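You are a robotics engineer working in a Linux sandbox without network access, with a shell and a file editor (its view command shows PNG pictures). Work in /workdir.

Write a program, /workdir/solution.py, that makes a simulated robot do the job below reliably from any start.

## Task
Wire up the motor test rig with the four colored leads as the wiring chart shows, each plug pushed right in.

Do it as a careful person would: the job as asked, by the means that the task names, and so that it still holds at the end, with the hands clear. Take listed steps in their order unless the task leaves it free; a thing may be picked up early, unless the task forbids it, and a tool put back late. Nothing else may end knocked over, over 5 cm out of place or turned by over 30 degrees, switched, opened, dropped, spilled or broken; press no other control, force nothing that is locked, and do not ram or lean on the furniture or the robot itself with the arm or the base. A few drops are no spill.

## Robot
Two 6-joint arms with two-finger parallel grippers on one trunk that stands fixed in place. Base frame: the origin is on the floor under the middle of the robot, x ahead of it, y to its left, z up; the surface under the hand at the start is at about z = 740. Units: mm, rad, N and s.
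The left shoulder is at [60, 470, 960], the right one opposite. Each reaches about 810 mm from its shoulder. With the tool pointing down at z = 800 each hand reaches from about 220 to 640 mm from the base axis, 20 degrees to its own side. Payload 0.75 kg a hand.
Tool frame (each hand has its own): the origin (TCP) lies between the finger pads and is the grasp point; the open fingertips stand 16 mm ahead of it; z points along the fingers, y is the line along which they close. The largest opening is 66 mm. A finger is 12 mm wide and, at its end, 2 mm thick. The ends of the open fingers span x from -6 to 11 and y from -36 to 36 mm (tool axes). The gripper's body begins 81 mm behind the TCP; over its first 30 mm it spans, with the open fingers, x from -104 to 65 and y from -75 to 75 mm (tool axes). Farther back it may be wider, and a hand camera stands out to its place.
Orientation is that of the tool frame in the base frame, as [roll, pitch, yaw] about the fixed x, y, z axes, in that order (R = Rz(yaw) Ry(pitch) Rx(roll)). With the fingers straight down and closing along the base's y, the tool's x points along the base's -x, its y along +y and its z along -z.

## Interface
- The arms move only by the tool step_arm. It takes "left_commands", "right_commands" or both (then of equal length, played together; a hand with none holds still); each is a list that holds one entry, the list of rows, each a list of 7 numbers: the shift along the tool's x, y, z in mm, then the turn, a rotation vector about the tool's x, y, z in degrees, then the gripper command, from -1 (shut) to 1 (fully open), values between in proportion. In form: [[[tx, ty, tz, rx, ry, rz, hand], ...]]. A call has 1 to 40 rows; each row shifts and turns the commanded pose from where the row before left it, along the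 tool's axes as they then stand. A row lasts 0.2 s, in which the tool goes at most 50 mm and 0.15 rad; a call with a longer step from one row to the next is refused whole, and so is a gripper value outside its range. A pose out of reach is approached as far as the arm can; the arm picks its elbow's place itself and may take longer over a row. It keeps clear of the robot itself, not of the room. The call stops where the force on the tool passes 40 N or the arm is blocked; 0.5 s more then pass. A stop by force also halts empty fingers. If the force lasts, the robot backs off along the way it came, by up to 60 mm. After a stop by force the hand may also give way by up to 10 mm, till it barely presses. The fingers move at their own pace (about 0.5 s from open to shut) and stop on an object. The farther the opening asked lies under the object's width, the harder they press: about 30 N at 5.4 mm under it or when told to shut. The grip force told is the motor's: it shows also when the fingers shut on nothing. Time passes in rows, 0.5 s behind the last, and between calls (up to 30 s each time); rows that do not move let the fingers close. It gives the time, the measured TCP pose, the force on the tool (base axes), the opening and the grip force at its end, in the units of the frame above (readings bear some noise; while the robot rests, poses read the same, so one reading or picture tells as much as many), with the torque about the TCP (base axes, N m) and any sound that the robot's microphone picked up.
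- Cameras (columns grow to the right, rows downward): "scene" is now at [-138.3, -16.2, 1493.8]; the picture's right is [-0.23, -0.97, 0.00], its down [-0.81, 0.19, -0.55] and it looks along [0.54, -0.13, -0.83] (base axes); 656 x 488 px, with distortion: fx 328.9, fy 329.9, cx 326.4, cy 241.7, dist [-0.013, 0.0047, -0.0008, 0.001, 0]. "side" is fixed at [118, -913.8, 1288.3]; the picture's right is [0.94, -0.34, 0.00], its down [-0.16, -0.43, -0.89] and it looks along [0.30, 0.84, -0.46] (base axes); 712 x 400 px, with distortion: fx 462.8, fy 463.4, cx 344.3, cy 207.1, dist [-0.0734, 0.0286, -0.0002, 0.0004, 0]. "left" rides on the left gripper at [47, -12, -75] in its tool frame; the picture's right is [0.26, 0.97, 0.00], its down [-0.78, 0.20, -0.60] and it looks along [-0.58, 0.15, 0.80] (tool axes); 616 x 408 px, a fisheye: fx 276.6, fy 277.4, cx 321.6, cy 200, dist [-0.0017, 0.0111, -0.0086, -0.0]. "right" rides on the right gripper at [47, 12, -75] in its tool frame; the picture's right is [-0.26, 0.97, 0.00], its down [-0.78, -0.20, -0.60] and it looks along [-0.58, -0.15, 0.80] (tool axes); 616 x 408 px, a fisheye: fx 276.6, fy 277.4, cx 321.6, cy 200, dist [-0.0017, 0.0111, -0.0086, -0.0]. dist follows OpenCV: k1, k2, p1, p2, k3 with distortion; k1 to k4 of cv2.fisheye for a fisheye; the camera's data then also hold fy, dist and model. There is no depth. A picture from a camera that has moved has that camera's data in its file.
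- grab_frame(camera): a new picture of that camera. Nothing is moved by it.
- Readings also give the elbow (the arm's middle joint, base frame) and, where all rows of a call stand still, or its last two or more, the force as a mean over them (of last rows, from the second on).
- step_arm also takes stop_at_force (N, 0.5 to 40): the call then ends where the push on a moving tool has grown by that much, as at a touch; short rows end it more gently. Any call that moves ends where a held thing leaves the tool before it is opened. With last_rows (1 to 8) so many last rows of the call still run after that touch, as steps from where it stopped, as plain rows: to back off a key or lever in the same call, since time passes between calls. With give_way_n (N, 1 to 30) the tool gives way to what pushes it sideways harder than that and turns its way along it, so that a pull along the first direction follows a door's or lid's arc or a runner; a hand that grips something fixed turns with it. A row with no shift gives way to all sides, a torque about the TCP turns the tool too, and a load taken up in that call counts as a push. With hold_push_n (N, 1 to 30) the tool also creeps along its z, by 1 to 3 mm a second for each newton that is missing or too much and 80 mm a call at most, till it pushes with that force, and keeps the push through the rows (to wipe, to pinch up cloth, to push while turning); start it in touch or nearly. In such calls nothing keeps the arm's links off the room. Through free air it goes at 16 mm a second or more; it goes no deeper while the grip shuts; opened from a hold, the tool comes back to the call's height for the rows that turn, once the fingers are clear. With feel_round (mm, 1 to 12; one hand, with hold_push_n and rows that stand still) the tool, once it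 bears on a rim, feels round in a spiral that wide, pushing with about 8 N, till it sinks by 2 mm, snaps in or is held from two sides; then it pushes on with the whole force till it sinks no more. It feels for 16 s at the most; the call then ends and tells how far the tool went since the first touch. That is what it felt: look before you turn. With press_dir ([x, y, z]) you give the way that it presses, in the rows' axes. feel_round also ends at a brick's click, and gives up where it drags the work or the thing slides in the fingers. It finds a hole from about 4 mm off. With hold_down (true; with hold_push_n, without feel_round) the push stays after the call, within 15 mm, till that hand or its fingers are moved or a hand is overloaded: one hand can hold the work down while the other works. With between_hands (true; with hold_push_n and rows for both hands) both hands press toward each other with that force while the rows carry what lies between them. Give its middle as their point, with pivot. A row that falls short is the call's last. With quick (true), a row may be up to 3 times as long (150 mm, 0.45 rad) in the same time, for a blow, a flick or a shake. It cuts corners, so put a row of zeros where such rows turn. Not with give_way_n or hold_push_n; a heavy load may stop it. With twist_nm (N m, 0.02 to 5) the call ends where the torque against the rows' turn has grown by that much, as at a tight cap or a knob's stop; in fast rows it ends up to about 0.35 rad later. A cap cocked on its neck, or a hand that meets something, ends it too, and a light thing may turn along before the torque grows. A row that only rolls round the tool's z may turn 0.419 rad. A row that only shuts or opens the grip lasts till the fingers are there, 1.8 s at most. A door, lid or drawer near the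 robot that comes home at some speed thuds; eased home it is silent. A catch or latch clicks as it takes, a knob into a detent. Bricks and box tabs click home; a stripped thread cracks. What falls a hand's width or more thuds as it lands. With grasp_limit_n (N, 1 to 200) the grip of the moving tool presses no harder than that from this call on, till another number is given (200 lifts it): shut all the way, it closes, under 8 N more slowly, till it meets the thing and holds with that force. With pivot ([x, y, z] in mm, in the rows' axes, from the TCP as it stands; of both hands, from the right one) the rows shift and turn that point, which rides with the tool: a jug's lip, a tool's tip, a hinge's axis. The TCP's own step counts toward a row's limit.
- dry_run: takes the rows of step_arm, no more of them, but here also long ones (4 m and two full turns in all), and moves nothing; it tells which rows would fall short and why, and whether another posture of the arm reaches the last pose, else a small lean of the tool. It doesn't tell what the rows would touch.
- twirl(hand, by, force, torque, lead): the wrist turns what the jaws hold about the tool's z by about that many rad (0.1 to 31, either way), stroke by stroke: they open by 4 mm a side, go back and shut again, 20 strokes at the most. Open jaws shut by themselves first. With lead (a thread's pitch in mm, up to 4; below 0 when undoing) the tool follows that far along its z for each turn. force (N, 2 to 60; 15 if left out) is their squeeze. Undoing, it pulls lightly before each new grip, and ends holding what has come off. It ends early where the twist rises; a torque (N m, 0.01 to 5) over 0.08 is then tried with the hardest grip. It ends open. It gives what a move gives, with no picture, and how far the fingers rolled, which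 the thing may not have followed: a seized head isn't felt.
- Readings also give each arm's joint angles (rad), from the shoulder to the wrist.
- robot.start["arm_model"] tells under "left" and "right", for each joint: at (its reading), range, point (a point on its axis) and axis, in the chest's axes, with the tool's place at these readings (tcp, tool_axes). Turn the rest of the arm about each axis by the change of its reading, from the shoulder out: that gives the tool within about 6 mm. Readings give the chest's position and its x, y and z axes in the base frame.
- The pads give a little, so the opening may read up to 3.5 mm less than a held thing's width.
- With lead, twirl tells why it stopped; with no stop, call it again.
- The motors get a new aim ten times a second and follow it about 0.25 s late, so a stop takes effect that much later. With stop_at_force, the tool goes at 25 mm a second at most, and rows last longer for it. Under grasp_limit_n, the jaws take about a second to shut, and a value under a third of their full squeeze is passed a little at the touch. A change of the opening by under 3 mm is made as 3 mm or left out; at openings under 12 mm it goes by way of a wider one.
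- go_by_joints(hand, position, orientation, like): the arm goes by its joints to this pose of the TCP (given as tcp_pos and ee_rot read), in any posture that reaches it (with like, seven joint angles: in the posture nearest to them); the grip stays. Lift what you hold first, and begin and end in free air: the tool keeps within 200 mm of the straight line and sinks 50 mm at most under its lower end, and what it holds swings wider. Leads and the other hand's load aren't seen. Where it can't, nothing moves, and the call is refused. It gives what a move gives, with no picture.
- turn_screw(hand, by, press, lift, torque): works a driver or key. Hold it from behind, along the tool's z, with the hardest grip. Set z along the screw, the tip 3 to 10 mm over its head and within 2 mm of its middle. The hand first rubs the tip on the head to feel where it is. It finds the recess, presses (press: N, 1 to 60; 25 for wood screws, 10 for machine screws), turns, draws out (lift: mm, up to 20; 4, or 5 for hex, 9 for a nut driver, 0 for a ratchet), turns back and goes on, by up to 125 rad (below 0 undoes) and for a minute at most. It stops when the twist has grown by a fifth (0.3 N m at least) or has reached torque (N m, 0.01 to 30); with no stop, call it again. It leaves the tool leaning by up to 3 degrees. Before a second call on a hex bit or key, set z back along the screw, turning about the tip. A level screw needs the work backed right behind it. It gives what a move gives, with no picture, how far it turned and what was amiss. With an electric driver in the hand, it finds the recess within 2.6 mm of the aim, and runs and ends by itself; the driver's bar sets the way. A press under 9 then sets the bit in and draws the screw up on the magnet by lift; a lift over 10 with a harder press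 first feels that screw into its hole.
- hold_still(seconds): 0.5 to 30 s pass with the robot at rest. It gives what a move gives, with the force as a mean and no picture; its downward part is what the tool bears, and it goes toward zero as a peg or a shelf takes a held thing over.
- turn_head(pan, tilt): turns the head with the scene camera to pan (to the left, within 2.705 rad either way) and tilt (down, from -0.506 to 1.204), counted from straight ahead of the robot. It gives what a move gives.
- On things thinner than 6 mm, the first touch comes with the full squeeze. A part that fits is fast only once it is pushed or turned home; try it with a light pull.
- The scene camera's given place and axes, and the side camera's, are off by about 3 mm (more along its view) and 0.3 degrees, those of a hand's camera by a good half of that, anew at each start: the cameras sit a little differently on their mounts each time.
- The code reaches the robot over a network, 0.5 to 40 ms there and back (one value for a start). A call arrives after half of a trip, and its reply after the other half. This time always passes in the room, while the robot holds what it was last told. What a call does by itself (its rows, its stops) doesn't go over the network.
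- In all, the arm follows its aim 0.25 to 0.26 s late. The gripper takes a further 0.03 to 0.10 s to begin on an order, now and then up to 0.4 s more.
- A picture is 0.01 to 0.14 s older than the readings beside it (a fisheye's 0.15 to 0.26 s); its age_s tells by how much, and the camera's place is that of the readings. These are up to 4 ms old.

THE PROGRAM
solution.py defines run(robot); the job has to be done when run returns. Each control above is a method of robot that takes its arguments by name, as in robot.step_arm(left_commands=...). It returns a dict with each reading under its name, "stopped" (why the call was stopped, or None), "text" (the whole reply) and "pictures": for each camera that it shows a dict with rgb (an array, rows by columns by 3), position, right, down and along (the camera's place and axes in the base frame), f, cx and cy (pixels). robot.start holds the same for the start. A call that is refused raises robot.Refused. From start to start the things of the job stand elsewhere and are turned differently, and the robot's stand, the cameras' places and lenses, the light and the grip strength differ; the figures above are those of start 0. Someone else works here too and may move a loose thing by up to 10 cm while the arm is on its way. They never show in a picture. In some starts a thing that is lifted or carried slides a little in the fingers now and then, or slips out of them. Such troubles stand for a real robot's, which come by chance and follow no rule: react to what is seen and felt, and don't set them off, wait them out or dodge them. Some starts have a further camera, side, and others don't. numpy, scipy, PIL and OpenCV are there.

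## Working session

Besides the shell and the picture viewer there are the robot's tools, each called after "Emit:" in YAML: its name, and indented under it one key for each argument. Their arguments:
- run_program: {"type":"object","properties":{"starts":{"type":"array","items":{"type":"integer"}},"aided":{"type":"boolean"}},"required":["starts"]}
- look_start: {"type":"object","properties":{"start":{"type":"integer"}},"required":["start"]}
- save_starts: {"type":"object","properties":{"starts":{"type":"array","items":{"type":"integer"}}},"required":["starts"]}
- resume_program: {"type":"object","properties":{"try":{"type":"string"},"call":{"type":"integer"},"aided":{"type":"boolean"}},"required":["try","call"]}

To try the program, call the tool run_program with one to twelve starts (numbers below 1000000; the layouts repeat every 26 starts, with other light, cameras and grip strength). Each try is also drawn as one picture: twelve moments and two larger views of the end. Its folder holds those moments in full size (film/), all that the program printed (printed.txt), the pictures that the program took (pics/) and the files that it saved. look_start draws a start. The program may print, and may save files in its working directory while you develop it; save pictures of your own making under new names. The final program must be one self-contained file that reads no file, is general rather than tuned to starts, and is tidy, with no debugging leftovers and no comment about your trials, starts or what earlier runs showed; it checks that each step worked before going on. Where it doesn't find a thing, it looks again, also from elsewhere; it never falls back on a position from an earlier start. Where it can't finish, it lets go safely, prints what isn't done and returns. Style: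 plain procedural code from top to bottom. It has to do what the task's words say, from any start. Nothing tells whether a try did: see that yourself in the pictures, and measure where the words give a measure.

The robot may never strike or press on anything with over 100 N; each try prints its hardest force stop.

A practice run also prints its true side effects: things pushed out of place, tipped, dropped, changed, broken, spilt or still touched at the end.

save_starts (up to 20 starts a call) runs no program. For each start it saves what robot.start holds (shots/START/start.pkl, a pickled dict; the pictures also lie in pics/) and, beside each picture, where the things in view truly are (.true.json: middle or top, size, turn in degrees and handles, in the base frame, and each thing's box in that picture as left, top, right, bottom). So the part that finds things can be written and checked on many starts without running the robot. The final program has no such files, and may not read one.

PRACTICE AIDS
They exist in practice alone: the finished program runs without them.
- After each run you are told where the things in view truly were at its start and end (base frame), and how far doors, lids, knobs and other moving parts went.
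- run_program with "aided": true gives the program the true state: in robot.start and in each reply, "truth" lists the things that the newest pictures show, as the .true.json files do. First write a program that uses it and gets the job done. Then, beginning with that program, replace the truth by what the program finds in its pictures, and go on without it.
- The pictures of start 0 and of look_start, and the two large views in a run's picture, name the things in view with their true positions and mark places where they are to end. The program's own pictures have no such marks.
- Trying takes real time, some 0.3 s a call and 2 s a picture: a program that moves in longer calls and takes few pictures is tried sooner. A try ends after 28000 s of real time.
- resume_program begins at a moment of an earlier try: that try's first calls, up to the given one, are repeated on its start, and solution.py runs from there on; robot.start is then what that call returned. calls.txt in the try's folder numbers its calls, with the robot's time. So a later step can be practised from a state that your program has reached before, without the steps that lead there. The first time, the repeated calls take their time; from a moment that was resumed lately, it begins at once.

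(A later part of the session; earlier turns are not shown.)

```bash
cd /workdir && sed -n 1,430p src/d_job.py
```

```text
# ---------------------------------------------------------------- overview

def survey(bot, rig):
    """Looks at the whole table with the hands out of the way; returns the view if it shows the rig."""
    for hand in HANDS:
        park(bot, rig, hand)
    pan = (0.0, 0.15, -0.15)[rig.searches % 3]
    if pan != bot.pan:
        note(bot, bot.robot.turn_head(pan=pan, tilt=0.85))
        bot.pan = pan
    TAG[0] = ('survey', dict(rig.boxes), list(rig.filled))  #D
    view = look(bot, 'scene')
    boxes = {}
    for name in BOXES:
        p, R, share = box_from_above(view, name, rig.boxes.get(name))
        if name in rig.boxes and (share < 0.7 or np.linalg.norm(p - rig.boxes[name][0]) > 8):
            p, R, share = max((p, R, share), box_from_above(view, name), key=lambda found: found[2])
        if name not in rig.boxes or share < 0.7 or np.linalg.norm(p - rig.boxes[name][0]) > 3: print(' box', name, p, round(np.degrees(heading_of(R))), round(share, 2))  #D
        if share < 0.5:
            return None
        boxes[name] = p, R
    rig.boxes, rig.holds = boxes, {}
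    rig.map = map_table(view, rig)
    return view if rig.map else None


def map_table(view, rig):
    """The table before the boxes as the head camera sees it; None if the mat isn't found."""
    for name, low, high in blocks_of(rig):
        hide(view, rig.boxes[name][0] + grid(*zip(low, high)) @ rig.boxes[name][1].T)
    places, colours, seen = top_view(view, np.arange(170, 640, 2.0), np.arange(-600, 600, 2.0), TABLE + PLUG_HALF)
    for name, (p, R) in rig.boxes.items():
        local = (places - p) @ R
        seen &= (local[..., 0] < -10) | (np.abs(local[..., 1]) > BOXES[name]['half'] + 35)
    maps = colour_maps(colours, seen, 2.0)
    mat = cv2.morphologyEx(maps.pop('mat').astype(np.uint8), cv2.MORPH_OPEN, np.ones((9, 9)))
    _, labels, stats, _ = cv2.connectedComponentsWithStats(cv2.morphologyEx(mat, cv2.MORPH_CLOSE, np.ones((17, 17))))
    if len(stats) < 2:
        return None
    hull = cv2.convexHull(cv2.findNonZero((labels == 1 + np.argmax(stats[1:, 4])).astype(np.uint8)))
    on_mat = cv2.fillConvexPoly(np.zeros_like(mat), hull, 1)
    # The lane is a strip of the mat that lies before the loops of the connected leads.
    lane = max(places[on_mat > 0][:, 0].min() + 50, rig.boxes['controller'][0][0] - 215)
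    cables = cable_maps(colours, seen, 2.0)
    return SimpleNamespace(places=places, likeness=maps, cables=cables, lane=lane, eye=view['p'],
                           off_mat=2 * cv2.distanceTransform(1 - on_mat, cv2.DIST_L2, 3), barred=~seen | (on_mat == 0))


def near_any(places, marks, colour):
    """Whether places lie close to one of those marked for a colour."""
    return sum(np.linalg.norm((places - mark)[..., :2], axis=-1) < 25 for other, mark in marks if other == colour) > 0


def loose_plugs(rig, colour):
    """The likeliest loose plugs of a colour in the overview, without those looked for in vain."""
    penalty = 0.5 * ramp(rig.map.off_mat, 0, 30) + near_any(rig.map.places, rig.in_vain, colour)
    spots = best_spots(rig.map.places, rig.map.likeness[colour], PLUG_SHAPE, len(free_sockets(rig, colour)), penalty)
    return [spot for spot in spots if spot.score > 0.4]


def anchor_of(rig, colour):
    """The place on the table under the rear of the lead's plug that is in, if one is."""
    for socket in rig.wiring[colour]:
        if socket in rig.filled:
            p, R = socket_pose(rig, socket)
            return p - R @ [40, 0, SOCKET_HEIGHT - PLUG_HALF]
    return None


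def cable_spots(rig, colour, plugs):
    """Places where a lead's cable can be pinched near a loose end, each with its length from the anchor."""
    places, cables, anchor = rig.map.places, rig.map.cables, anchor_of(rig, colour)
    own = ramp(cv2.GaussianBlur(2 * cables[colour] - sum(cables.values()), (0, 0), 1), 0.05, 0.4) * ~rig.map.barred
    points = places[own > 0.5]
    if not len(points):
        return []
    ends = [anchor] if anchor is not None else [plug.p for plug in plugs] or points[:1]
    tree = cKDTree(points)
    gaps, first = tree.query(ends)
    along = np.min(dijkstra(tree.sparse_distance_matrix(tree, 25), indices=first) + gaps[:, None], 0)
    length = np.where(np.isinf(along), cKDTree(ends).query(points)[0], along)[tree.query(places)[1]]
    to_end = length if anchor is None else LEAD - 25 - length
    penalty = np.abs(to_end - 55) / 500 + 0.3 * covered(rig, places) + near_any(places, rig.mishaps, colour)
    penalty += sum(np.linalg.norm(places - plug.p, axis=-1) < 42 for plug in plugs)
    spots = best_spots(places, own.astype(np.float32), CABLE_SHAPE, 6, penalty)
    for spot in spots:
        spot.length = length[spot.cell]
    return [spot for spot in spots if spot.score > 0.1]


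def crowding(rig, plug):
    """The length of cable that lies or hovers where the fingers would close around a plug."""
    near = np.linalg.norm(rig.map.places - plug.p, axis=-1) < 80
    R, sight = rot_z(plug.heading), plug.p - rig.map.eye
    local, inside = (rig.map.places[near] - plug.p) @ R, False
    for height in range(0, 37, 6):
        along, aside, _ = (local + height * sight @ R / sight[2]).T
        inside |= (along > -24 - 0.5 * height) & (along < 12) & (np.abs(aside) < 17)
    own = (np.abs(local[:, 1]) < 11) & (local[:, 0] < 38)
    return 0.6 * np.sum(sum(rig.map.cables.values())[near] * inside * ~own)


def under_loop(rig, colour, places):
    """How surely, from 0 to 1, places on the table lie under a lead's loop once it is connected."""
    (a, A), (b, B) = (socket_pose(rig, socket) for socket in rig.wiring[colour])
    span, offset = np.linalg.norm(b - a), places - (a + b) / 2
    inside = np.minimum(span / 2 - np.abs(offset @ unit(b - a)), 170 - 0.3 * span + offset @ unit(A[:, 0] + B[:, 0]))
    return ramp(inside, -35, 5)


def covered(rig, places):
    return sum(under_loop(rig, colour, places) for colour in rig.wiring if not free_sockets(rig, colour))


def laying_cost(rig, colour):
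    """For each place of the overview, how ill it suits a plug of this colour that is to be taken again."""
    clutter = np.maximum(rig.map.barred, sum(rig.map.cables.values()) - 0.7 * rig.map.cables[colour])
    return 30 * cv2.blur(clutter.astype(np.float32), (35, 35)) + 4 * covered(rig, rig.map.places)


# ---------------------------------------------------------------- planning

def grasp_pose(plug, tilt, backward=False):
    """The hand's pose with the fingertips on the table, beside the middle of a plug's body."""
    R = tool_axes(plug.heading + np.pi * backward, tilt)
    return plug.p - rot_z(plug.heading) @ [-3 if backward else 9, 0, PLUG_HALF - 1] - R @ HEEL, R


def seat_pose(p, R, tilt, roll):
    """The hand's pose around a plug that is home in the socket at p."""
    T = R @ tool_axes(0, tilt, roll)
    return p - R @ rot([roll, 0, 0]) @ [PLUG_FRONT + 9, 0, PLUG_HALF] - T @ HEEL, T


def strain(arm, rig, poses):
    """A cost for passing close to limits or things; infinite where a pose can't be taken."""
    room = min(leeway(arm, *pose) for pose in poses)
    if room < 0:
        return np.inf
    gap = min(clearance(rig, *pose) for pose in poses)
    return np.inf if gap < 3 else 3 * ramp(room, 0.25, 0) ** 2 + 8 * ramp(gap, 16, 3) ** 2


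def grasp_strain(arm, rig, plug, tilt, backward=False):
    p, R = grasp_pose(plug, tilt, backward)
    return strain(arm, rig, [(p - back * R[:, 2], R) for back in (0, 50, HOVER)] + [(p + 50 * UP, R)])


def possible_holds(bot, rig, hand):
    """The poses in which a hand can press on the controller's heat sink or lid, with their costs."""
    foot, Q = rig.boxes['controller']
    arm, side, holds = bot.arms[hand], HANDS[hand], []
    points = np.vstack([HAND_POINTS[HAND_POINTS[:, 2] < -35], WRIST_POINTS])
    spots = np.vstack([grid([72, 92], [0, 25, 48], [BOXES['controller']['height']]),
                       grid([28], [25, 50, 72], [BOXES['controller']['top']])])
    for (x, y, z), heading, tilt, spin in itertools.product(spots, np.radians(range(-90, 16, 15)),
                                                            (0.3, 0.55, 0.75, 0.9, 1.0), (-0.8, -0.4, 0, 0.4, 0.8)):
        T = tool_axes(side * heading, tilt) @ rot_z(spin)
        p = foot + Q @ [x, side * y, z] - T @ [2.5, 0, 17]
        room = min(leeway(arm, p + height * UP, T) for height in (0, -20, 45))
        gap = clearance(rig, p, T, points) if room > 0.08 else 0
        if gap > 10:
            cost = y / 60 + tilt + 0.3 * abs(spin) + 2 * ramp(room, 0.3, 0.08) ** 2 + 2 * ramp(gap, 30, 10) ** 2
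            holds.append(SimpleNamespace(cost=cost, p=p, R=T, body=body_of(arm, p, T)[::2]))
    return sorted(holds, key=lambda hold: hold.cost)


def best_hold(bot, rig, hand, busy_pose):
    """The cost of the best hold that keeps clear of the other arm in its pose, and that hold."""
    if hand not in rig.holds:
        rig.holds[hand] = possible_holds(bot, rig, hand)
    busy, best = cKDTree(body_of(bot.arms[OTHER[hand]], *busy_pose)), (np.inf, None)
    for hold in rig.holds[hand]:
        if hold.cost >= best[0]:
            break
        gap = busy.query(hold.body, distance_upper_bound=75)[0].min()
        cost = hold.cost + 4 * ramp(gap, 75, 35) ** 2
        if gap > 35 and cost < best[0]:
            best = cost, hold
            hold.gap = gap  #D
    return best


def ways_to_plug_in(bot, rig, socket):
    """For each hand and tilt of the fingers that will do at a socket: the cost and the best roll."""
    p, R = socket_pose(rig, socket)
    ways = {}
    for hand, tilt in itertools.product(HANDS, (0.25, 0.35, 0.45, 0.55, 0.62)):
        best = np.inf, 0
        for roll in (0, 0.15, -0.15, 0.3, -0.3, 0.45, -0.45):
            home, T = seat_pose(p, R, tilt, roll)
            poses = [(home - back * R[:, 0], T) for back in (0, 40, 88)] + [(p + R @ OVER_SOCKET, T)]
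            cost = strain(bot.arms[hand], rig, poses) + 3 * abs(roll) + 6 * abs(tilt - 0.42)
            if socket[0] == 'controller' and cost < best[0]:
                # The controller is light: unheld, it gives way, above all to a push near its ends.
                unheld = 7 if abs(socket_offset(socket)[1]) > 50 else 3
                cost += min(0.4 * best_hold(bot, rig, OTHER[hand], (home, T))[0], unheld)
            best = min(best, (cost, roll))
        if best[0] < np.inf:
            ways[hand, tilt] = best
    return ways


def make_move(cost, target, hand, tilt, backward, socket=None, roll=0.0, lay_at=None):
    return SimpleNamespace(cost=cost, target=target, hand=hand, tilt=tilt, backward=backward,
                           socket=socket, roll=roll, lay_at=lay_at)


def easiest_grasps(bot, rig, target):
    grasps = sorted((grasp_strain(bot.arms[hand], rig, target, tilt, backward) + 2 * abs(tilt - 0.25) + backward,
                     hand, tilt, backward)
                    for hand, tilt, backward in itertools.product(HANDS, (0, 0.12, 0.25, 0.4, 0.55), (False, True)))
    return [grasp for grasp in grasps if grasp[0] < np.inf][:4]


def plan_direct(bot, rig, plug, socket, ways):
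    """The easiest way to take a plug from where it lies right to a socket; its cost is infinite if there is none."""
    best = make_move(np.inf, plug, None, 0, False)
    for (hand, tilt), (cost, roll) in sorted(ways.items(), key=lambda way: way[1]):
        if cost < best.cost:
            cost += grasp_strain(bot.arms[hand], rig, plug, tilt)
            best = make_move(cost, plug, hand, tilt, False, socket, roll) if cost < best.cost else best
    return best


def plan_relay(bot, rig, colour, plug, socket, ways):
    """The easiest way to lay a plug on a free place from which it can go right to a socket."""
    grasps, anchor = easiest_grasps(bot, rig, plug), anchor_of(rig, colour)
    places = rig.map.places[::12, ::12].reshape(-1, 3)
    way = sum(np.linalg.norm(places - end, axis=-1) for end in (plug.p, socket_pose(rig, socket)[0]))
    cost = laying_cost(rig, colour)[::12, ::12].ravel() + way / 150 + np.abs(places[:, 1]) / 150
    if anchor is not None:
        cost += np.maximum(np.linalg.norm(places - anchor, axis=-1) - (LEAD - 75), 0) / 8

    @functools.cache
    def onward(k, steps):
        laid = SimpleNamespace(p=places[k], heading=np.radians(15 * steps))
        return min(plan_direct(bot, rig, laid, socket, ways).cost, 16)

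    best, least = make_move(np.inf, plug, None, 0, False), np.inf
    for k in np.argsort(cost)[:150]:
        if not grasps or cost[k] + grasps[0][0] + min(ways.values())[0] > least:
            break
        # Let go, the plug springs most of the way round to where its cable trails.
        trailing = np.arctan2(*(places[k] - plug.p + 100 * rot_z(plug.heading)[:, 0])[1::-1])
        for heading in np.radians(range(-90, 91, 30)):
            laid = SimpleNamespace(p=places[k], heading=heading)
            bend = wrap(trailing - heading)
            second = np.mean([onward(k, round((heading + 0.6 * bend) / np.radians(15)) + d) for d in (-1, 1)])
            if second < 16 and cost[k] + grasps[0][0] + second < least:
                first, *grasp = min((grasp[0] + grasp_strain(bot.arms[grasp[1]], rig, laid, *grasp[2:]), *grasp[1:])
                                    for grasp in grasps)
                total = cost[k] + first + second + 0.3 * bend ** 2
                if total < least:
                    best, least = make_move(first + second, plug, *grasp, socket, lay_at=laid), total
    return best


def plan_move(bot, rig, colour, plugs, ways):
    """What to do next with a lead: a plug, the hand that takes it and where it goes; None if nothing will do."""
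    pairs = [(plug, socket) for plug in plugs for socket in ways if ways[socket]]
    direct = [plan_direct(bot, rig, plug, socket, ways[socket]) for plug, socket in pairs]

    def burden(plug, socket):
        way = np.linalg.norm(plug.p - socket_pose(rig, socket)[0])
        return way / 100 + 5 * covered(rig, plug.p) + min(crowding(rig, plug) / 8, 3)

    def other_end(plug, socket):
        cost = sum(min(move.cost, 8) + 0.8 * burden(*pair) for pair, move in zip(pairs, direct)
                   if pair[0] is not plug and pair[1] != socket)
        # The lead should neither cross itself nor come to lie over its other plug.
        here = socket_pose(rig, socket)[0][1]
        for other, there in itertools.product(plugs, rig.wiring[colour]):
            if other is not plug and there != socket:
                side = np.sign(other.p[1] - plug.p[1])
                cost += 3 * (side * (socket_pose(rig, there)[0][1] - here) < 0) + 3 * ramp(side * (other.p[1] - here), 50, 20)
        return cost

    best, least, detour = None, np.inf, 3.5 + 2 * rig.relays[colour]
    for (plug, socket), move in sorted(zip(pairs, direct), key=lambda entry: burden(*entry[0])):
        besides = burden(plug, socket) + other_end(plug, socket)
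        if not may_take(rig, colour, plug):
            continue
        if min(ways[socket].values())[0] + detour < min(move.cost, least - besides):
            relay = plan_relay(bot, rig, colour, plug, socket, ways[socket])
            relay.cost += detour
            move = min(move, relay, key=lambda option: option.cost)
        if move.cost + besides < least:
            best, least = move, move.cost + besides
    return best


def may_take(rig, colour, plug):
    """A plug is left alone if taking it has gone wrong or would thread its lead through a loop."""
    return not near_any(plug.p, rig.mishaps, colour) and (covered(rig, plug.p) < 0.95 or rig.tugs[colour] >= 2)


def plan_tug(bot, rig, colour, plugs):
    """The easiest way to pinch a lead's cable and draw its loose end to a free place; None if there is none."""
    anchor, room = anchor_of(rig, colour), laying_cost(rig, colour).astype(np.float32)
    places = rig.map.places[::10, ::10].reshape(-1, 3)
    socket = np.mean([socket_pose(rig, s)[0] for s in free_sockets(rig, colour)], 0)

    def cost_at(points):
        return sample(room, (points - rig.map.places[0, 0])[None, :, 1::-1] / 2)[0]

    best = None
    for spot in cable_spots(rig, colour, plugs):
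        end = min([plug.p - spot.p for plug in plugs if np.linalg.norm(plug.p - spot.p) < 130],
                  key=np.linalg.norm, default=np.zeros(3))
        shift = places - spot.p
        trailing = places + np.linalg.norm(end) * unit(end - shift)
        cost = (cost_at(places) + cost_at(places + end) + cost_at(trailing)) / 2 + 2 * covered(rig, places - shift / 2)
        cost += np.abs(np.linalg.norm(shift, axis=1) - 110) / 25 + 6 * ramp(unit(shift) @ unit(end), 0, 1)
        cost += np.linalg.norm(places - socket, axis=1) / 200 + crowding(rig, spot) / 6 - 8 * spot.score
        if anchor is not None:
            reach = max(spot.length - 10, np.linalg.norm(spot.p - anchor))
            cost[np.linalg.norm(places - anchor, axis=1) > reach] = np.inf
        for (first, *grasp), k in itertools.product(easiest_grasps(bot, rig, spot), np.argsort(cost)[:25]):
            if first + cost[k] < (best.cost if best else np.inf):
                laid = SimpleNamespace(p=places[k], heading=spot.heading)
                total = first + cost[k] + strain(bot.arms[grasp[0]], rig, [grasp_pose(laid, *grasp[1:])])
                if total < (best.cost if best else np.inf):
                    best = make_move(total, spot, *grasp, lay_at=laid)
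    return best


def choose_lead(rig, loose):
    """The lead to go on with: a begun one, or else one that lies near its sockets and will bury no loose plugs."""
    def cost(colour):
        free = free_sockets(rig, colour)
        ways = [np.linalg.norm(plug.p - socket_pose(rig, s)[0]) for plug in loose[colour] for s in free]
        buried = sum(under_loop(rig, colour, np.array([plug.p for plug in plugs])).min()
                     for other, plugs in loose.items() if other != colour and plugs)
        begun = 8 * (len(free) == 1) + 5 * (rig.relays[colour] + rig.tugs[colour] > 0)
        return np.mean(ways or 600) / 100 + min(buried, 1) - begun + 3 * max(rig.failures[colour] - 2, 0)

    return min(loose, key=cost)


# ---------------------------------------------------------------- taking and laying down

def hover(bot, rig, colour, move, find):
    """Brings the open hand over the move's target; returns the target as it is seen from there, or None."""
    print(' plan', move.hand, move.target.p, round(np.degrees(move.target.heading)), 'tilt', move.tilt, move.backward, move.socket, (move.lay_at.p, round(np.degrees(move.lay_at.heading))) if move.lay_at else move.roll, round(move.cost, 1))  #D
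    park(bot, rig, OTHER[move.hand])
    p, R = grasp_pose(move.target, move.tilt, move.backward)
    bot.arms[move.hand].grip = OPEN / 33 - 1
    if not travel(bot, rig, move.hand, p - HOVER * R[:, 2], R):
        return None
    TAG[0] = ('hover' if find is plug_on_table else 'cable', colour, move.target)  #D
    return find(look(bot, move.hand), colour, move.target, 50)


def approach(bot, rig, colour, plugs, sockets):
    """Brings a hand over one of the plugs; returns the move that suits it as it is seen from there."""
    ways = {socket: ways_to_plug_in(bot, rig, socket) for socket in sockets}
    tried = plugs
    for attempt in range(3):
        move = plan_move(bot, rig, colour, plugs, ways)
        if not move:
            break
        planned, seen = move.target, hover(bot, rig, colour, move, plug_on_table)
        tried = tried if attempt else [planned]
        if not seen:
            rig.in_vain.append((colour, tried[0].p))
            return None
        as_planned = np.linalg.norm((seen.p - planned.p)[:2]) < 25 and abs(wrap(seen.heading - planned.heading)) < 0.35
        if as_planned and leeway(bot.arms[move.hand], *grasp_pose(seen, move.tilt, move.backward)) > -0.02:
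            move.target, move.mapped_at = seen, tried[0].p
            return move
        seen.p[2] = TABLE + PLUG_HALF
        plugs = [seen]
    rig.mishaps += [(colour, plug.p) for plug in tried]
    return None


def close_in(bot, colour, move, find):
    """Goes down toward the target in two steps and follows it; returns the two views of it, or None."""
    looks = []
    for back in (55, 26):
        p, R = grasp_pose(move.target, move.tilt, move.backward)
        if not settle(bot, move.hand, p - back * R[:, 2], R, 3):
            return None
        TAG[0] = ('near' if find is plug_on_table else 'cable', colour, move.target)  #D
        view = look(bot, move.hand)
        seen = find(view, colour, move.target, 20)
        if not seen or abs(wrap(seen.heading - move.target.heading)) > 0.5:
            return None
        move.target = seen
        looks.append((view, seen))
    return looks


def pinch(bot, move):
    """Sets the fingertips on the table beside the target and shuts them; returns the opening, or None."""
    hand, target = move.hand, move.target
    p, R = grasp_pose(target, move.tilt, move.backward)
    if not touch_down(bot, hand, p, R, 8):
        return None
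    # The table's height tells how far along the line of sight the target lies.
    tcp, T = measured(bot, hand)
    height = (tcp + T @ HEEL)[2] + PLUG_HALF
    target.p = np.r_[(target.p + 0.6 * (height - target.p[2]) * target.sight)[:2], height]
    p, R = grasp_pose(target, move.tilt, move.backward)
    if not (nudge(bot, hand, p + 6 * UP, R) and nudge(bot, hand, p + 3 * UP, R)
            and settle(bot, hand, p + 0.3 * UP, R, 1.5, 2) and set_fingers(bot, hand, 0)):
        return None
    print('   grip', bot.reply[hand + '_opening'], bot.reply[hand + '_gripper_force'], measured(bot, hand)[0] - p, force_on(bot, hand))  #D
    return bot.reply[hand + '_opening']


def take(bot, colour, move, wary):
    """Takes the plug under the hand and lifts it; returns its pose in the tool's frame, or None."""
    hand, looks = move.hand, close_in(bot, colour, move, plug_on_table)
    if not looks:
        return None
    others = [other for other in TINT if other != colour or not move.backward]
    in_the_way = cable_in_the_way(looks, others, -move.tilt if move.backward else move.tilt)
    if in_the_way: print('   in the way', in_the_way)  #D
    if in_the_way > (12 if wary else 60) or abs((pinch(bot, move) or 0) - HELD) > 0.8:
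        return None
    tcp, T = measured(bot, hand)
    if not (nudge(bot, hand, tcp + 50 * UP, T, free=False) and holds_plug(bot, hand)):
        return None
    return (move.target.p - tcp) @ T * [1, 0, 1], T.T @ rot_z(move.target.heading)


def let_go(bot, hand):
```

```bash
cd /workdir && sed -n 430,820p src/d_job.py
```

```text
def let_go(bot, hand):
    """Opens the fingers and draws them clear of the plug."""
    p, R = measured(bot, hand)
    set_fingers(bot, hand, OPEN)
    return nudge(bot, hand, p + 15 * UP - 20 * R[:, 2], R, free=False)


def lay_down(bot, rig, move, place):
    p, R = grasp_pose(place, move.tilt, move.backward)
    done = travel(bot, rig, move.hand, p + 50 * UP, R) and touch_down(bot, move.hand, p, R, 7)
    done = done and nudge(bot, move.hand, measured(bot, move.hand)[0] + 2 * UP, R, free=False)
    return let_go(bot, move.hand) and done


def tug(bot, rig, colour, plugs):
    """Draws a lead by its cable till a plug that can't be taken where it is lies free; True if it was drawn."""
    move = plan_tug(bot, rig, colour, plugs)
    if not move:
        print('RESULT no tug')  #D
        return False
    mapped_at, hand = move.target.p, move.hand
    move.target = hover(bot, rig, colour, move, cable_on_table)
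    drawn = bool(move.target and close_in(bot, colour, move, cable_on_table) and pinch(bot, move) is not None)
    if drawn:
        p, R = measured(bot, hand)
        way = np.linspace(p, p + move.lay_at.p - mapped_at, 5) + 14 * UP
        drawn = all(nudge(bot, hand, point, R, free=False) for point in way)
    if bot.arms[hand].grip < -0.9:
        let_go(bot, hand)
    if not drawn:
        rig.mishaps.append((colour, mapped_at))
    print('RESULT tug', drawn)  #D
    return drawn


def draw_along(bot, rig, move):
    """Lifts the lead and carries it along the lane till its other end lies free before the controller's middle."""
    hand, middle = move.hand, rig.boxes['controller'][0][1]
    side = np.sign(socket_pose(rig, move.socket)[0][1] - middle)
    for height, x, tilt in itertools.product((220, 170, 120), rig.map.lane + np.array([30, 60, 0]), (0.4, 0.2, 0.6)):
        y = middle + side * np.sqrt(LEAD ** 2 - (height - 20) ** 2)
        poses = [(np.array([x, y + part * (measured(bot, hand)[0][1] - y), TABLE + height]),
                  tool_axes(-part * HANDS[hand], tilt)) for part in (0.6, 0)]
        if all(leeway(bot.arms[hand], *pose) > 0.1 for pose in poses):
            print('   draw', height, x, tilt)  #D
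            return all(travel(bot, rig, hand, *pose) for pose in poses)
    return True


# ---------------------------------------------------------------- plugging in

def find_socket(bot, rig, hand, socket, tilt, roll):
    """Looks at the box from above its face; returns the view and the socket's pose as this hand sees it."""
    p, R = socket_pose(rig, socket)
    for aside in (0, 25 * HANDS[hand]):
        if not travel(bot, rig, hand, p + R @ (OVER_SOCKET + [0, aside, 0]), R @ tool_axes(0, tilt, roll)):
            return None
        TAG[0] = ('box', socket, rig.boxes[socket[0]])  #D
        view = look(bot, hand)
        foot, Q, share = box_from_hand(view, socket[0], *rig.boxes[socket[0]], rig.filled)
        print('   box', socket[1], (foot + Q @ socket_offset(socket) - p) @ R, np.degrees(rotvec(R.T @ Q)), round(share, 2))  #D
        if share > 0.5:
            return view, foot + Q @ socket_offset(socket), Q
    return None


def pin_place(bot, job):
    """Where the tip of the held plug's pin is in the socket's frame."""
    p, T = measured(bot, job.hand)
    return (p + T @ (job.held[0] + job.held[1] @ PIN_TIP) - job.hole) @ job.R


def pin_pose(job, depth, aside=(0, 0), pitch=0.0, yaw=0.0):
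    """The hand's pose that holds the pin at this depth, in line with the socket or leaning about its mouth."""
    lean = job.R @ rot([0, pitch, yaw])
    T = lean @ rot_y(-0.02) @ rot([job.roll, 0, 0]) @ job.held[1].T
    tip = job.hole + job.R @ [depth / 2, *aside] + lean[:, 0] * depth / 2
    return tip - T @ (job.held[0] + job.held[1] @ PIN_TIP), T


def look_at_pin(bot, job, span, over_mat):
    """Measures the held plug and its socket in one picture; False if either isn't seen."""
    TAG[0] = ('socket', job.colour, job.socket, job.hole, job.R, job.held, span)  #D
    view = look(bot, job.hand)
    held, plug_share, rear_moved = plug_in_hand(view, job.colour, job.held)
    # Only against the mat is the plug's whole outline sure; before the box, its rear tells if it has slid.
    if over_mat or rear_moved > 2:
        job.held = held
    tcp, T = view['tool']
    hole, R, share = socket_from_hand(view, job.socket, job.hole, job.R, (tcp + T @ job.held[0], T @ job.held[1]), span)
    moved = (hole - job.hole) @ R  #D
    if share > 0.55:
        job.hole, job.R = hole, R
    print('   socket moved', moved, round(share, 2), 'tip', job.held[0] + job.held[1] @ PIN_TIP, round(plug_share, 2), round(rear_moved, 1), 'at', pin_place(bot, job))  #D
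    return share > 0.55 and plug_share > 0.4 and holds_plug(bot, job.hand)


def has_room(bot, rig, job, depth):
    """Whether the hand can hold the pin at this depth; the rig is known as the head camera sees it."""
    p, T = pin_pose(job, depth)
    hole, R = socket_pose(rig, job.socket)
    return (leeway(bot.arms[job.hand], p, T) > -0.05
            and clearance(rig, hole + R @ job.R.T @ (p - job.hole), R @ job.R.T @ T) > 0)


def line_up(bot, rig, job, stage):
    """Brings the pin close before the hole in three stages with a look at each; a failed look goes one back."""
    for attempt in range(7):
        depth, span = ((-70, 14), (-22, 6), (-8, 3))[stage]
        # From afar, the socket shows between the fingers only with the hand a little to the side.
        aside = job.aim + [HANDS[job.hand] * (depth + 8) * (0.22, 0.22, 0.3, 0.12)[attempt % 4], 0]
        if not (has_room(bot, rig, job, depth) and has_room(bot, rig, job, 12)):
            print('   strained')  #D
            return False
        if not all(nudge(bot, job.hand, *pin_pose(job, depth - back, aside)) for back in (6, 0)):
            return False
        seen = look_at_pin(bot, job, span, stage == 0)
        if not holds_plug(bot, job.hand) or seen and stage == 2:
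            return seen
        stage = stage + 1 if seen else max(stage - 1, 0)
    return False


def feed_pin(bot, job):
    """Feeds the pin gently till it meets resistance; True if it seems to be in the hole by then."""
    hand = job.hand
    for depth in (-5.5, -4.2, -3.4, -2.6):
        if not nudge(bot, hand, *pin_pose(job, depth, job.aim)):
            return False
        if depth > -5 and np.linalg.norm(pin_place(bot, job)[1:] - job.aim) < 0.7:
            break
    note(bot, bot.robot.hold_still(seconds=0.5))
    rest = force_on(bot, hand)
    trace = [str(pin_place(bot, job))]  #D
    for depth in np.arange(1.5, 14, 2):
        if not nudge(bot, hand, *pin_pose(job, depth, job.aim), free=False, still=2):
            return False
        trace.append('%.1f:%.0f' % (pin_place(bot, job)[0], (force_on(bot, hand) - rest) @ job.R[:, 0]))  #D
        if (rest - force_on(bot, hand)) @ job.R[:, 0] > 4.5 and pin_place(bot, job)[0] < depth - 1.5:
            break
    print('     in', job.aim, ' '.join(trace), pin_place(bot, job), truth(bot, job))  #D
    return pin_place(bot, job)[0] > 2.5


def draw_back(bot, job):
    depth, *aside = pin_place(bot, job)
    for back in (0, 4, 9, 15):
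        nudge(bot, job.hand, *pin_pose(job, depth - back, aside), free=False)


def hold_controller(bot, rig, job):
    """Presses with the other hand's shut fingers on top of the controller, if it can."""
    hand, (p, T) = OTHER[job.hand], measured(bot, job.hand)
    arm = bot.arms[hand]
    job.hold = hold = best_hold(bot, rig, hand, (p + 8 * job.R[:, 0], T))[1]
    if not hold:
        return
    arm.grip = -0.9
    if travel(bot, rig, hand, hold.p + 45 * UP, hold.R) and touch_down(bot, hand, hold.p, hold.R, 16):
        for force in (12, 21):
            send(bot, hand, [pressing(arm, *measured(bot, hand), -force * UP)], still=2, step=5)
    print('   hold', round(hold.cost, 1), round(min(hold.gap, 99)), measured(bot, hand)[0] - hold.p, force_on(bot, hand), round(np.arccos(-hold.R[2, 2]), 2))  #D


def free_controller(bot, rig, job):
    if job.hold:
        nudge(bot, OTHER[job.hand], job.hold.p + 45 * UP, job.hold.R, free=False)
        park(bot, rig, OTHER[job.hand])


def rock(bot, job, push):
    """Pushes the plug while the hand rocks about the pin, so that the pin doesn't bind."""
    depth = pin_place(bot, job)[0]
    poses = [pin_pose(job, depth, job.aim, 0.045 * np.sin(a)) for a in np.linspace(0, 2 * np.pi, 13)]
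    return press_through(bot, job.hand, poses, push * job.R[:, 0])


def push_home(bot, rig, job):
    """Pushes the plug, harder whenever it sticks, till it snaps; False if its pin isn't in the hole."""
    if job.socket[0] == 'controller' and not job.hold and bot.snaps == job.snaps:
        hold_controller(bot, rig, job)
    push = 5
    for _ in range(20):
        depth = pin_place(bot, job)[0]
        giving_way = depth > PIN + 6 or abs(pin_place(bot, job)[1]) > 10
        if bot.snaps > job.snaps or giving_way or push > (25 if depth > 7.5 else 9) or not rock(bot, job, push):
            break
        print('     push', push, pin_place(bot, job), force_on(bot, job.hand) @ job.R, truth(bot, job))  #D
        job.aim = np.clip((job.aim + pin_place(bot, job)[1:]) / 2, (-10, -1.2), (10, 1.2))
        push += 2 * (pin_place(bot, job)[0] < depth + 1)
    send(bot, job.hand, [pressing(bot.arms[job.hand], *measured(bot, job.hand), np.zeros(3))])
    return bot.snaps > job.snaps or pin_place(bot, job)[0] > 7.5


def make_job(bot, hand, colour, socket, tilt, roll, held, hole, R):
    return SimpleNamespace(hand=hand, colour=colour, socket=socket, tilt=tilt, roll=roll, held=held,
                           hole=hole, R=R, aim=np.zeros(2), hold=None, snaps=bot.snaps)


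def plug_in(bot, rig, colour, move, held):
    """Carries the held plug to its socket and pushes it in; returns the job if the pin is in."""
    found = find_socket(bot, rig, move.hand, move.socket, move.tilt, move.roll)
    if not found or not holds_plug(bot, move.hand):
        return None
    job = make_job(bot, move.hand, colour, move.socket, move.tilt, move.roll, held, *found[1:])
    p, T = pin_pose(job, -80, (-14 * HANDS[job.hand], 0))
    entered, stage = False, 0
    if send(bot, job.hand, [(p + 70 * UP, T), (p, T)]):
        for attempt, aim in enumerate([(0, 0.3), (0, 0.9), (0, -0.3), (0, 0.3), (0.8, 0.5), (-0.8, 0.5), (0, 1.5), (0, -0.9)]):
            job.aim = np.array(aim)
            if not line_up(bot, rig, job, stage):
                draw_back(bot, job)
                break
            promising = feed_pin(bot, job)
            entered = promising and push_home(bot, rig, job)
            if entered:
                break
            draw_back(bot, job)
            stage = 0 if promising or attempt % 3 == 2 else 2
    free_controller(bot, rig, job)
    return job if entered else None


def gap_of(bot, rig, hand, colour, socket, tilt, roll):
    """How far the plug stands out of its socket, and the socket's pose; None if no plug is seen there."""
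    found = find_socket(bot, rig, hand, socket, tilt, roll)
    if not found:
        return None
    TAG[0] = LOG[-1]['tag'] = ('check', colour, socket, rig.boxes[socket[0]])  #D
    gap, share = gap_at_socket(found[0], colour, *found[1:])
    print('   check', socket[1], 'gap', round(gap, 1), round(share, 2))  #D
    return (gap, *found[1:]) if share > 0.35 else None


def release_and_check(bot, rig, job):
    """Lets go of a plug that was pushed; it is in doubt unless it snapped or is seen to be home."""
    let_go(bot, job.hand)
    seen = gap_of(bot, rig, job.hand, job.colour, job.socket, job.tilt, job.roll)
    snapped = bot.snaps > job.snaps
    home = seen[0] < (3.5 if snapped else 1.5) if seen else snapped
    if not home:
        rig.doubts.append(job.socket)
    print('RESULT', 'in' if home else 'doubt', job.socket[1])  #D
    return home


def inspect(bot, rig, socket, press_anyway):
    """Looks closely at a plug that was put in and, if it stands out, takes it again and pushes it home."""
    colour = next(colour for colour in rig.wiring if socket in rig.wiring[colour])
    rig.filled.remove(socket)
    ways = ways_to_plug_in(bot, rig, socket)
    rig.filled.append(socket)
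    for (hand, tilt), (_, roll) in sorted(ways.items(), key=lambda way: way[1])[:2]:
        park(bot, rig, OTHER[hand])
        bot.arms[hand].grip = OPEN / 33 - 1
        seen = gap_of(bot, rig, hand, colour, socket, tilt, roll)
        if seen:
            break
    else:
        rig.filled.remove(socket)
        return False
    gap, hole, R = seen
    if gap < 2.5 and not press_anyway:
        return True
    p, T = seat_pose(hole - gap * R[:, 0], R, tilt, roll)
    if settle(bot, hand, p - 40 * T[:, 2], T, 3):
        plug = hole - (gap + PLUG_FRONT) * R[:, 0], R
        TAG[0] = ('again', colour, socket, hole, R, plug)  #D
        hole, R, share = socket_from_hand(look(bot, hand), socket, hole, R, plug, 8)
        print('   again', (hole - seen[1]) @ R, round(share, 2))  #D
        p, T = seat_pose(hole - gap * R[:, 0], R, tilt, roll)
        if share > 0.3 and all(settle(bot, hand, p - back * T[:, 2], T) for back in (18, 0)):
            set_fingers(bot, hand, 0)
    held = (hole - (gap + PLUG_FRONT) * R[:, 0] - p) @ T, T.T @ R
    job = make_job(bot, hand, colour, socket, tilt, roll, held, hole, R)
    if holds_plug(bot, hand):
        job.aim = pin_place(bot, job)[1:]
        if gap < 2.5:
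            rock(bot, job, 7)
        else:
            push_home(bot, rig, job)
            free_controller(bot, rig, job)
    return release_and_check(bot, rig, job)


# ---------------------------------------------------------------- the job

def move_a_plug(bot, rig, colour, plugs):
    """Puts one of a lead's plugs into a socket, or lays it where that can be done from; True if it worked."""
    sockets, rig.relayed = free_sockets(rig, colour), None
    way, farthest = max((np.linalg.norm(plug.p - socket_pose(rig, s)[0]), s) for plug in plugs for s in sockets)
    # A lead from afar goes to its farthest socket first, which draws its other end along.
    from_afar = len(sockets) == 2 and way > LEAD + 35
    move = approach(bot, rig, colour, plugs, [farthest] if from_afar else sockets)
    if not move:
        print('RESULT no approach')  #D
        return False
    held = take(bot, colour, move)
    if held and move.lay_at:
        print('RESULT relay')  #D
        rig.relayed = colour
        return lay_down(bot, rig, move, move.lay_at)
    if not held:
        print('RESULT not taken')  #D
        rig.mishaps.append(move.plug.p)
        if bot.arms[move.hand].grip < -0.9:
            let_go(bot, move.hand)
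        return False
    job = (not from_afar or draw_along(bot, rig, move)) and plug_in(bot, rig, colour, move, held)
    if job:
        rig.filled.append(move.socket)
        return release_and_check(bot, rig, job)
    print('RESULT not in', holds_plug(bot, move.hand))  #D
    if holds_plug(bot, move.hand):
        lay_down(bot, rig, move, move.plug)
    else:
        let_go(bot, move.hand)
    return False


def wire_up(bot, rig):
    """Works till every plug is in and has been seen to be home at the end; True if it got there."""
    for _ in range(40):
        view = survey(bot, rig)
        rig.wiring = rig.wiring or (view and read_chart(view, rig))
        if not (view and rig.wiring):
            rig.searches += 1
        elif rig.doubts:
            print('== inspect', rig.doubts[0], round(bot.reply['t']))  #D
            inspect(bot, rig, rig.doubts.pop(0), False)
        elif len(rig.filled) == len(SOCKETS):
            print('== final', round(bot.reply['t']))  #D
            # After a pop, some plug may have come loose without standing out.
            popped, bot.pops = bot.pops > 0, 0
            if all([inspect(bot, rig, socket, popped) for socket in SOCKETS]):
                return True
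        else:
            loose = {colour: loose_plugs(rig, colour) for colour in rig.wiring if free_sockets(rig, colour)}
            loose = {colour: plugs for colour, plugs in loose.items() if plugs}
            if not loose:
                print('== none found')  #D
                rig.searches, rig.in_vain = rig.searches + 1, []
                continue
            colour = choose_lead(rig, loose)
            print('==', colour, round(bot.reply['t']), [(s.p[:2], round(np.degrees(s.heading)), round(float(s.score), 2)) for s in loose[colour]])  #D
            if move_a_plug(bot, rig, colour, loose[colour]):
                rig.in_vain = []
            else:
                rig.failures[colour] += 1
            if sum(rig.failures.values()) > 5: break  #D
    return False


def truth(bot, job):  #D
    tcp, T = np.array(bot.reply[job.hand + '_tcp_pos']), bot.reply.get('truth', [])  #D
    P = [x for x in T if x['name'] == job.colour + ' plug' and np.linalg.norm(x['centre'] - tcp) < 40]  #D
    B = [x for x in T if x['name'] == {'supply': 'bench supply', 'controller': 'speed controller', 'motor': 'motor stand'}[job.socket[0]]]  #D
    if not P: return ''  #D
    P = P[0]; yaw = (P['yaw'] + 180) % 180 - 90; tilt = P['tilt'] - 90  #D
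    if not B: return 'T ? %s %d %d' % (np.array(P['centre'], int), yaw, tilt)  #D
    B = B[0]; Q = rot_z(np.radians(B['yaw'] + 90))  #D
    hole = np.array([*B['centre'][:2], 740.]) - (59.5 if job.socket[0] == 'supply' else 65) * Q[:, 0] + Q @ socket_offset(job.socket)  #D
    return 'T %s y%d p%d box%s%d' % ((P['centre'] + rot_z(np.radians(yaw)) @ rot_y(-np.radians(tilt)) @ [30, 0, 0] - hole) @ Q, yaw - B['yaw'] - 90, tilt, np.array(B['centre'][:2], int), B['yaw'] + 90)  #D
  #D
  #D
def run(robot):
    bot = SimpleNamespace(robot=robot, reply=robot.start, pan=None, snaps=0, pops=0,
                          arms={hand: make_arm(robot.start, hand) for hand in HANDS})
    for hand, arm in bot.arms.items():
        arm.command = measured(bot, hand)
        arm.camera = camera_mount(bot, hand, robot.start['pictures'][hand])
    rig = SimpleNamespace(boxes={}, map=None, holds={}, wiring=None, filled=[], doubts=[], searches=0,
                          in_vain=[], mishaps=[], relayed=None, failures=dict.fromkeys(TINT, 0))
    try:
        done = wire_up(bot, rig)
    except robot.Refused as refusal:
        print('The robot refused a move:', refusal)
        done = False
    for hand in HANDS:
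        if holds_plug(bot, hand):
            let_go(bot, hand)
        park(bot, rig, hand)
    if done:
        print('All eight plugs are home.')
    elif not rig.wiring:
        print('Not done: the rig or its chart was not found.')
    else:
        left = [' '.join(s) for s in SOCKETS if s not in rig.filled or s in rig.doubts]
        print('Not done:', ', '.join(left) or 'the last check of the plugs')
```

```bash
cd /workdir && cat build.py ed.py sh.py && ls -t exp | head -20
```

```text
import sys,re
src=''.join(open('/workdir/src/'+f).read() for f in('a_base.py','b_arm.py','c_see.py','d_job.py'))
if len(sys.argv)>1 and sys.argv[1]=='final':
    src='\n'.join(l for l in src.split('\n') if not l.rstrip().endswith('#D'))
else:
    src=src.replace("import pickle  #D","import pickle, builtins\n_f=[]\ndef print(*a):\n    if not _f: _f.append(open('dbg.txt','w'))\n    builtins.print(*a,file=_f[0],flush=True)\n    if str(a[0]).startswith(('Not','All','The')): builtins.print(*a)")
    if len(sys.argv)>1: src+='\n'+open(sys.argv[1]).read()
    src+='''
_run=run
def run(robot):
    try: _run(robot)
    finally: pickle.dump((robot.start['arm_model'], LOG), open('log.pkl', 'wb')); pickle.dump(NUDGES, open('nudges.pkl', 'wb'))
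'''
open('/workdir/solution.py','w').write(src)
def sub(f,a,b):
    s=open('/workdir/src/'+f).read(); assert s.count(a)==1,(f,a,s.count(a)); open('/workdir/src/'+f,'w').write(s.replace(a,b))
def cut(f,a,b,new):
    s=open('/workdir/src/'+f).read(); i=s.index(a); j=s.index(b,i); open('/workdir/src/'+f,'w').write(s[:i]+new+s[j:])
"condensed log: python sh.py RUN S [t0 t1]"
import sys,re
L=open(f'runs/{sys.argv[1]}_start{sys.argv[2]}/dbg.txt').read().split('\n'); t0,t1=(map(float,sys.argv[3:5]) if len(sys.argv)>4 else (0,1e9)); on=t0==0
for l in L:
    if l.startswith('=='):
        m=re.search(r' (\d+)( \[|$)',l)
        if m: on=t0<=int(m[1])<=t1
    if on and not l.startswith(('     push','   kind','mount','   chart')) and 'heard: snap' not in l:
        l=re.sub(r'array|np.float64','',l); l=re.sub(r' +',' ',l).replace('[ ','[').replace(' ]',']')
        if l.startswith(' in'): l=re.sub(r'(-?[\d.]+:-?\d+ )+(-?[\d.]+:-?\d+ )',r'\2',l)
        print(l[:190])
a.py
fr.py
a032.py
common.py
stop.py
```

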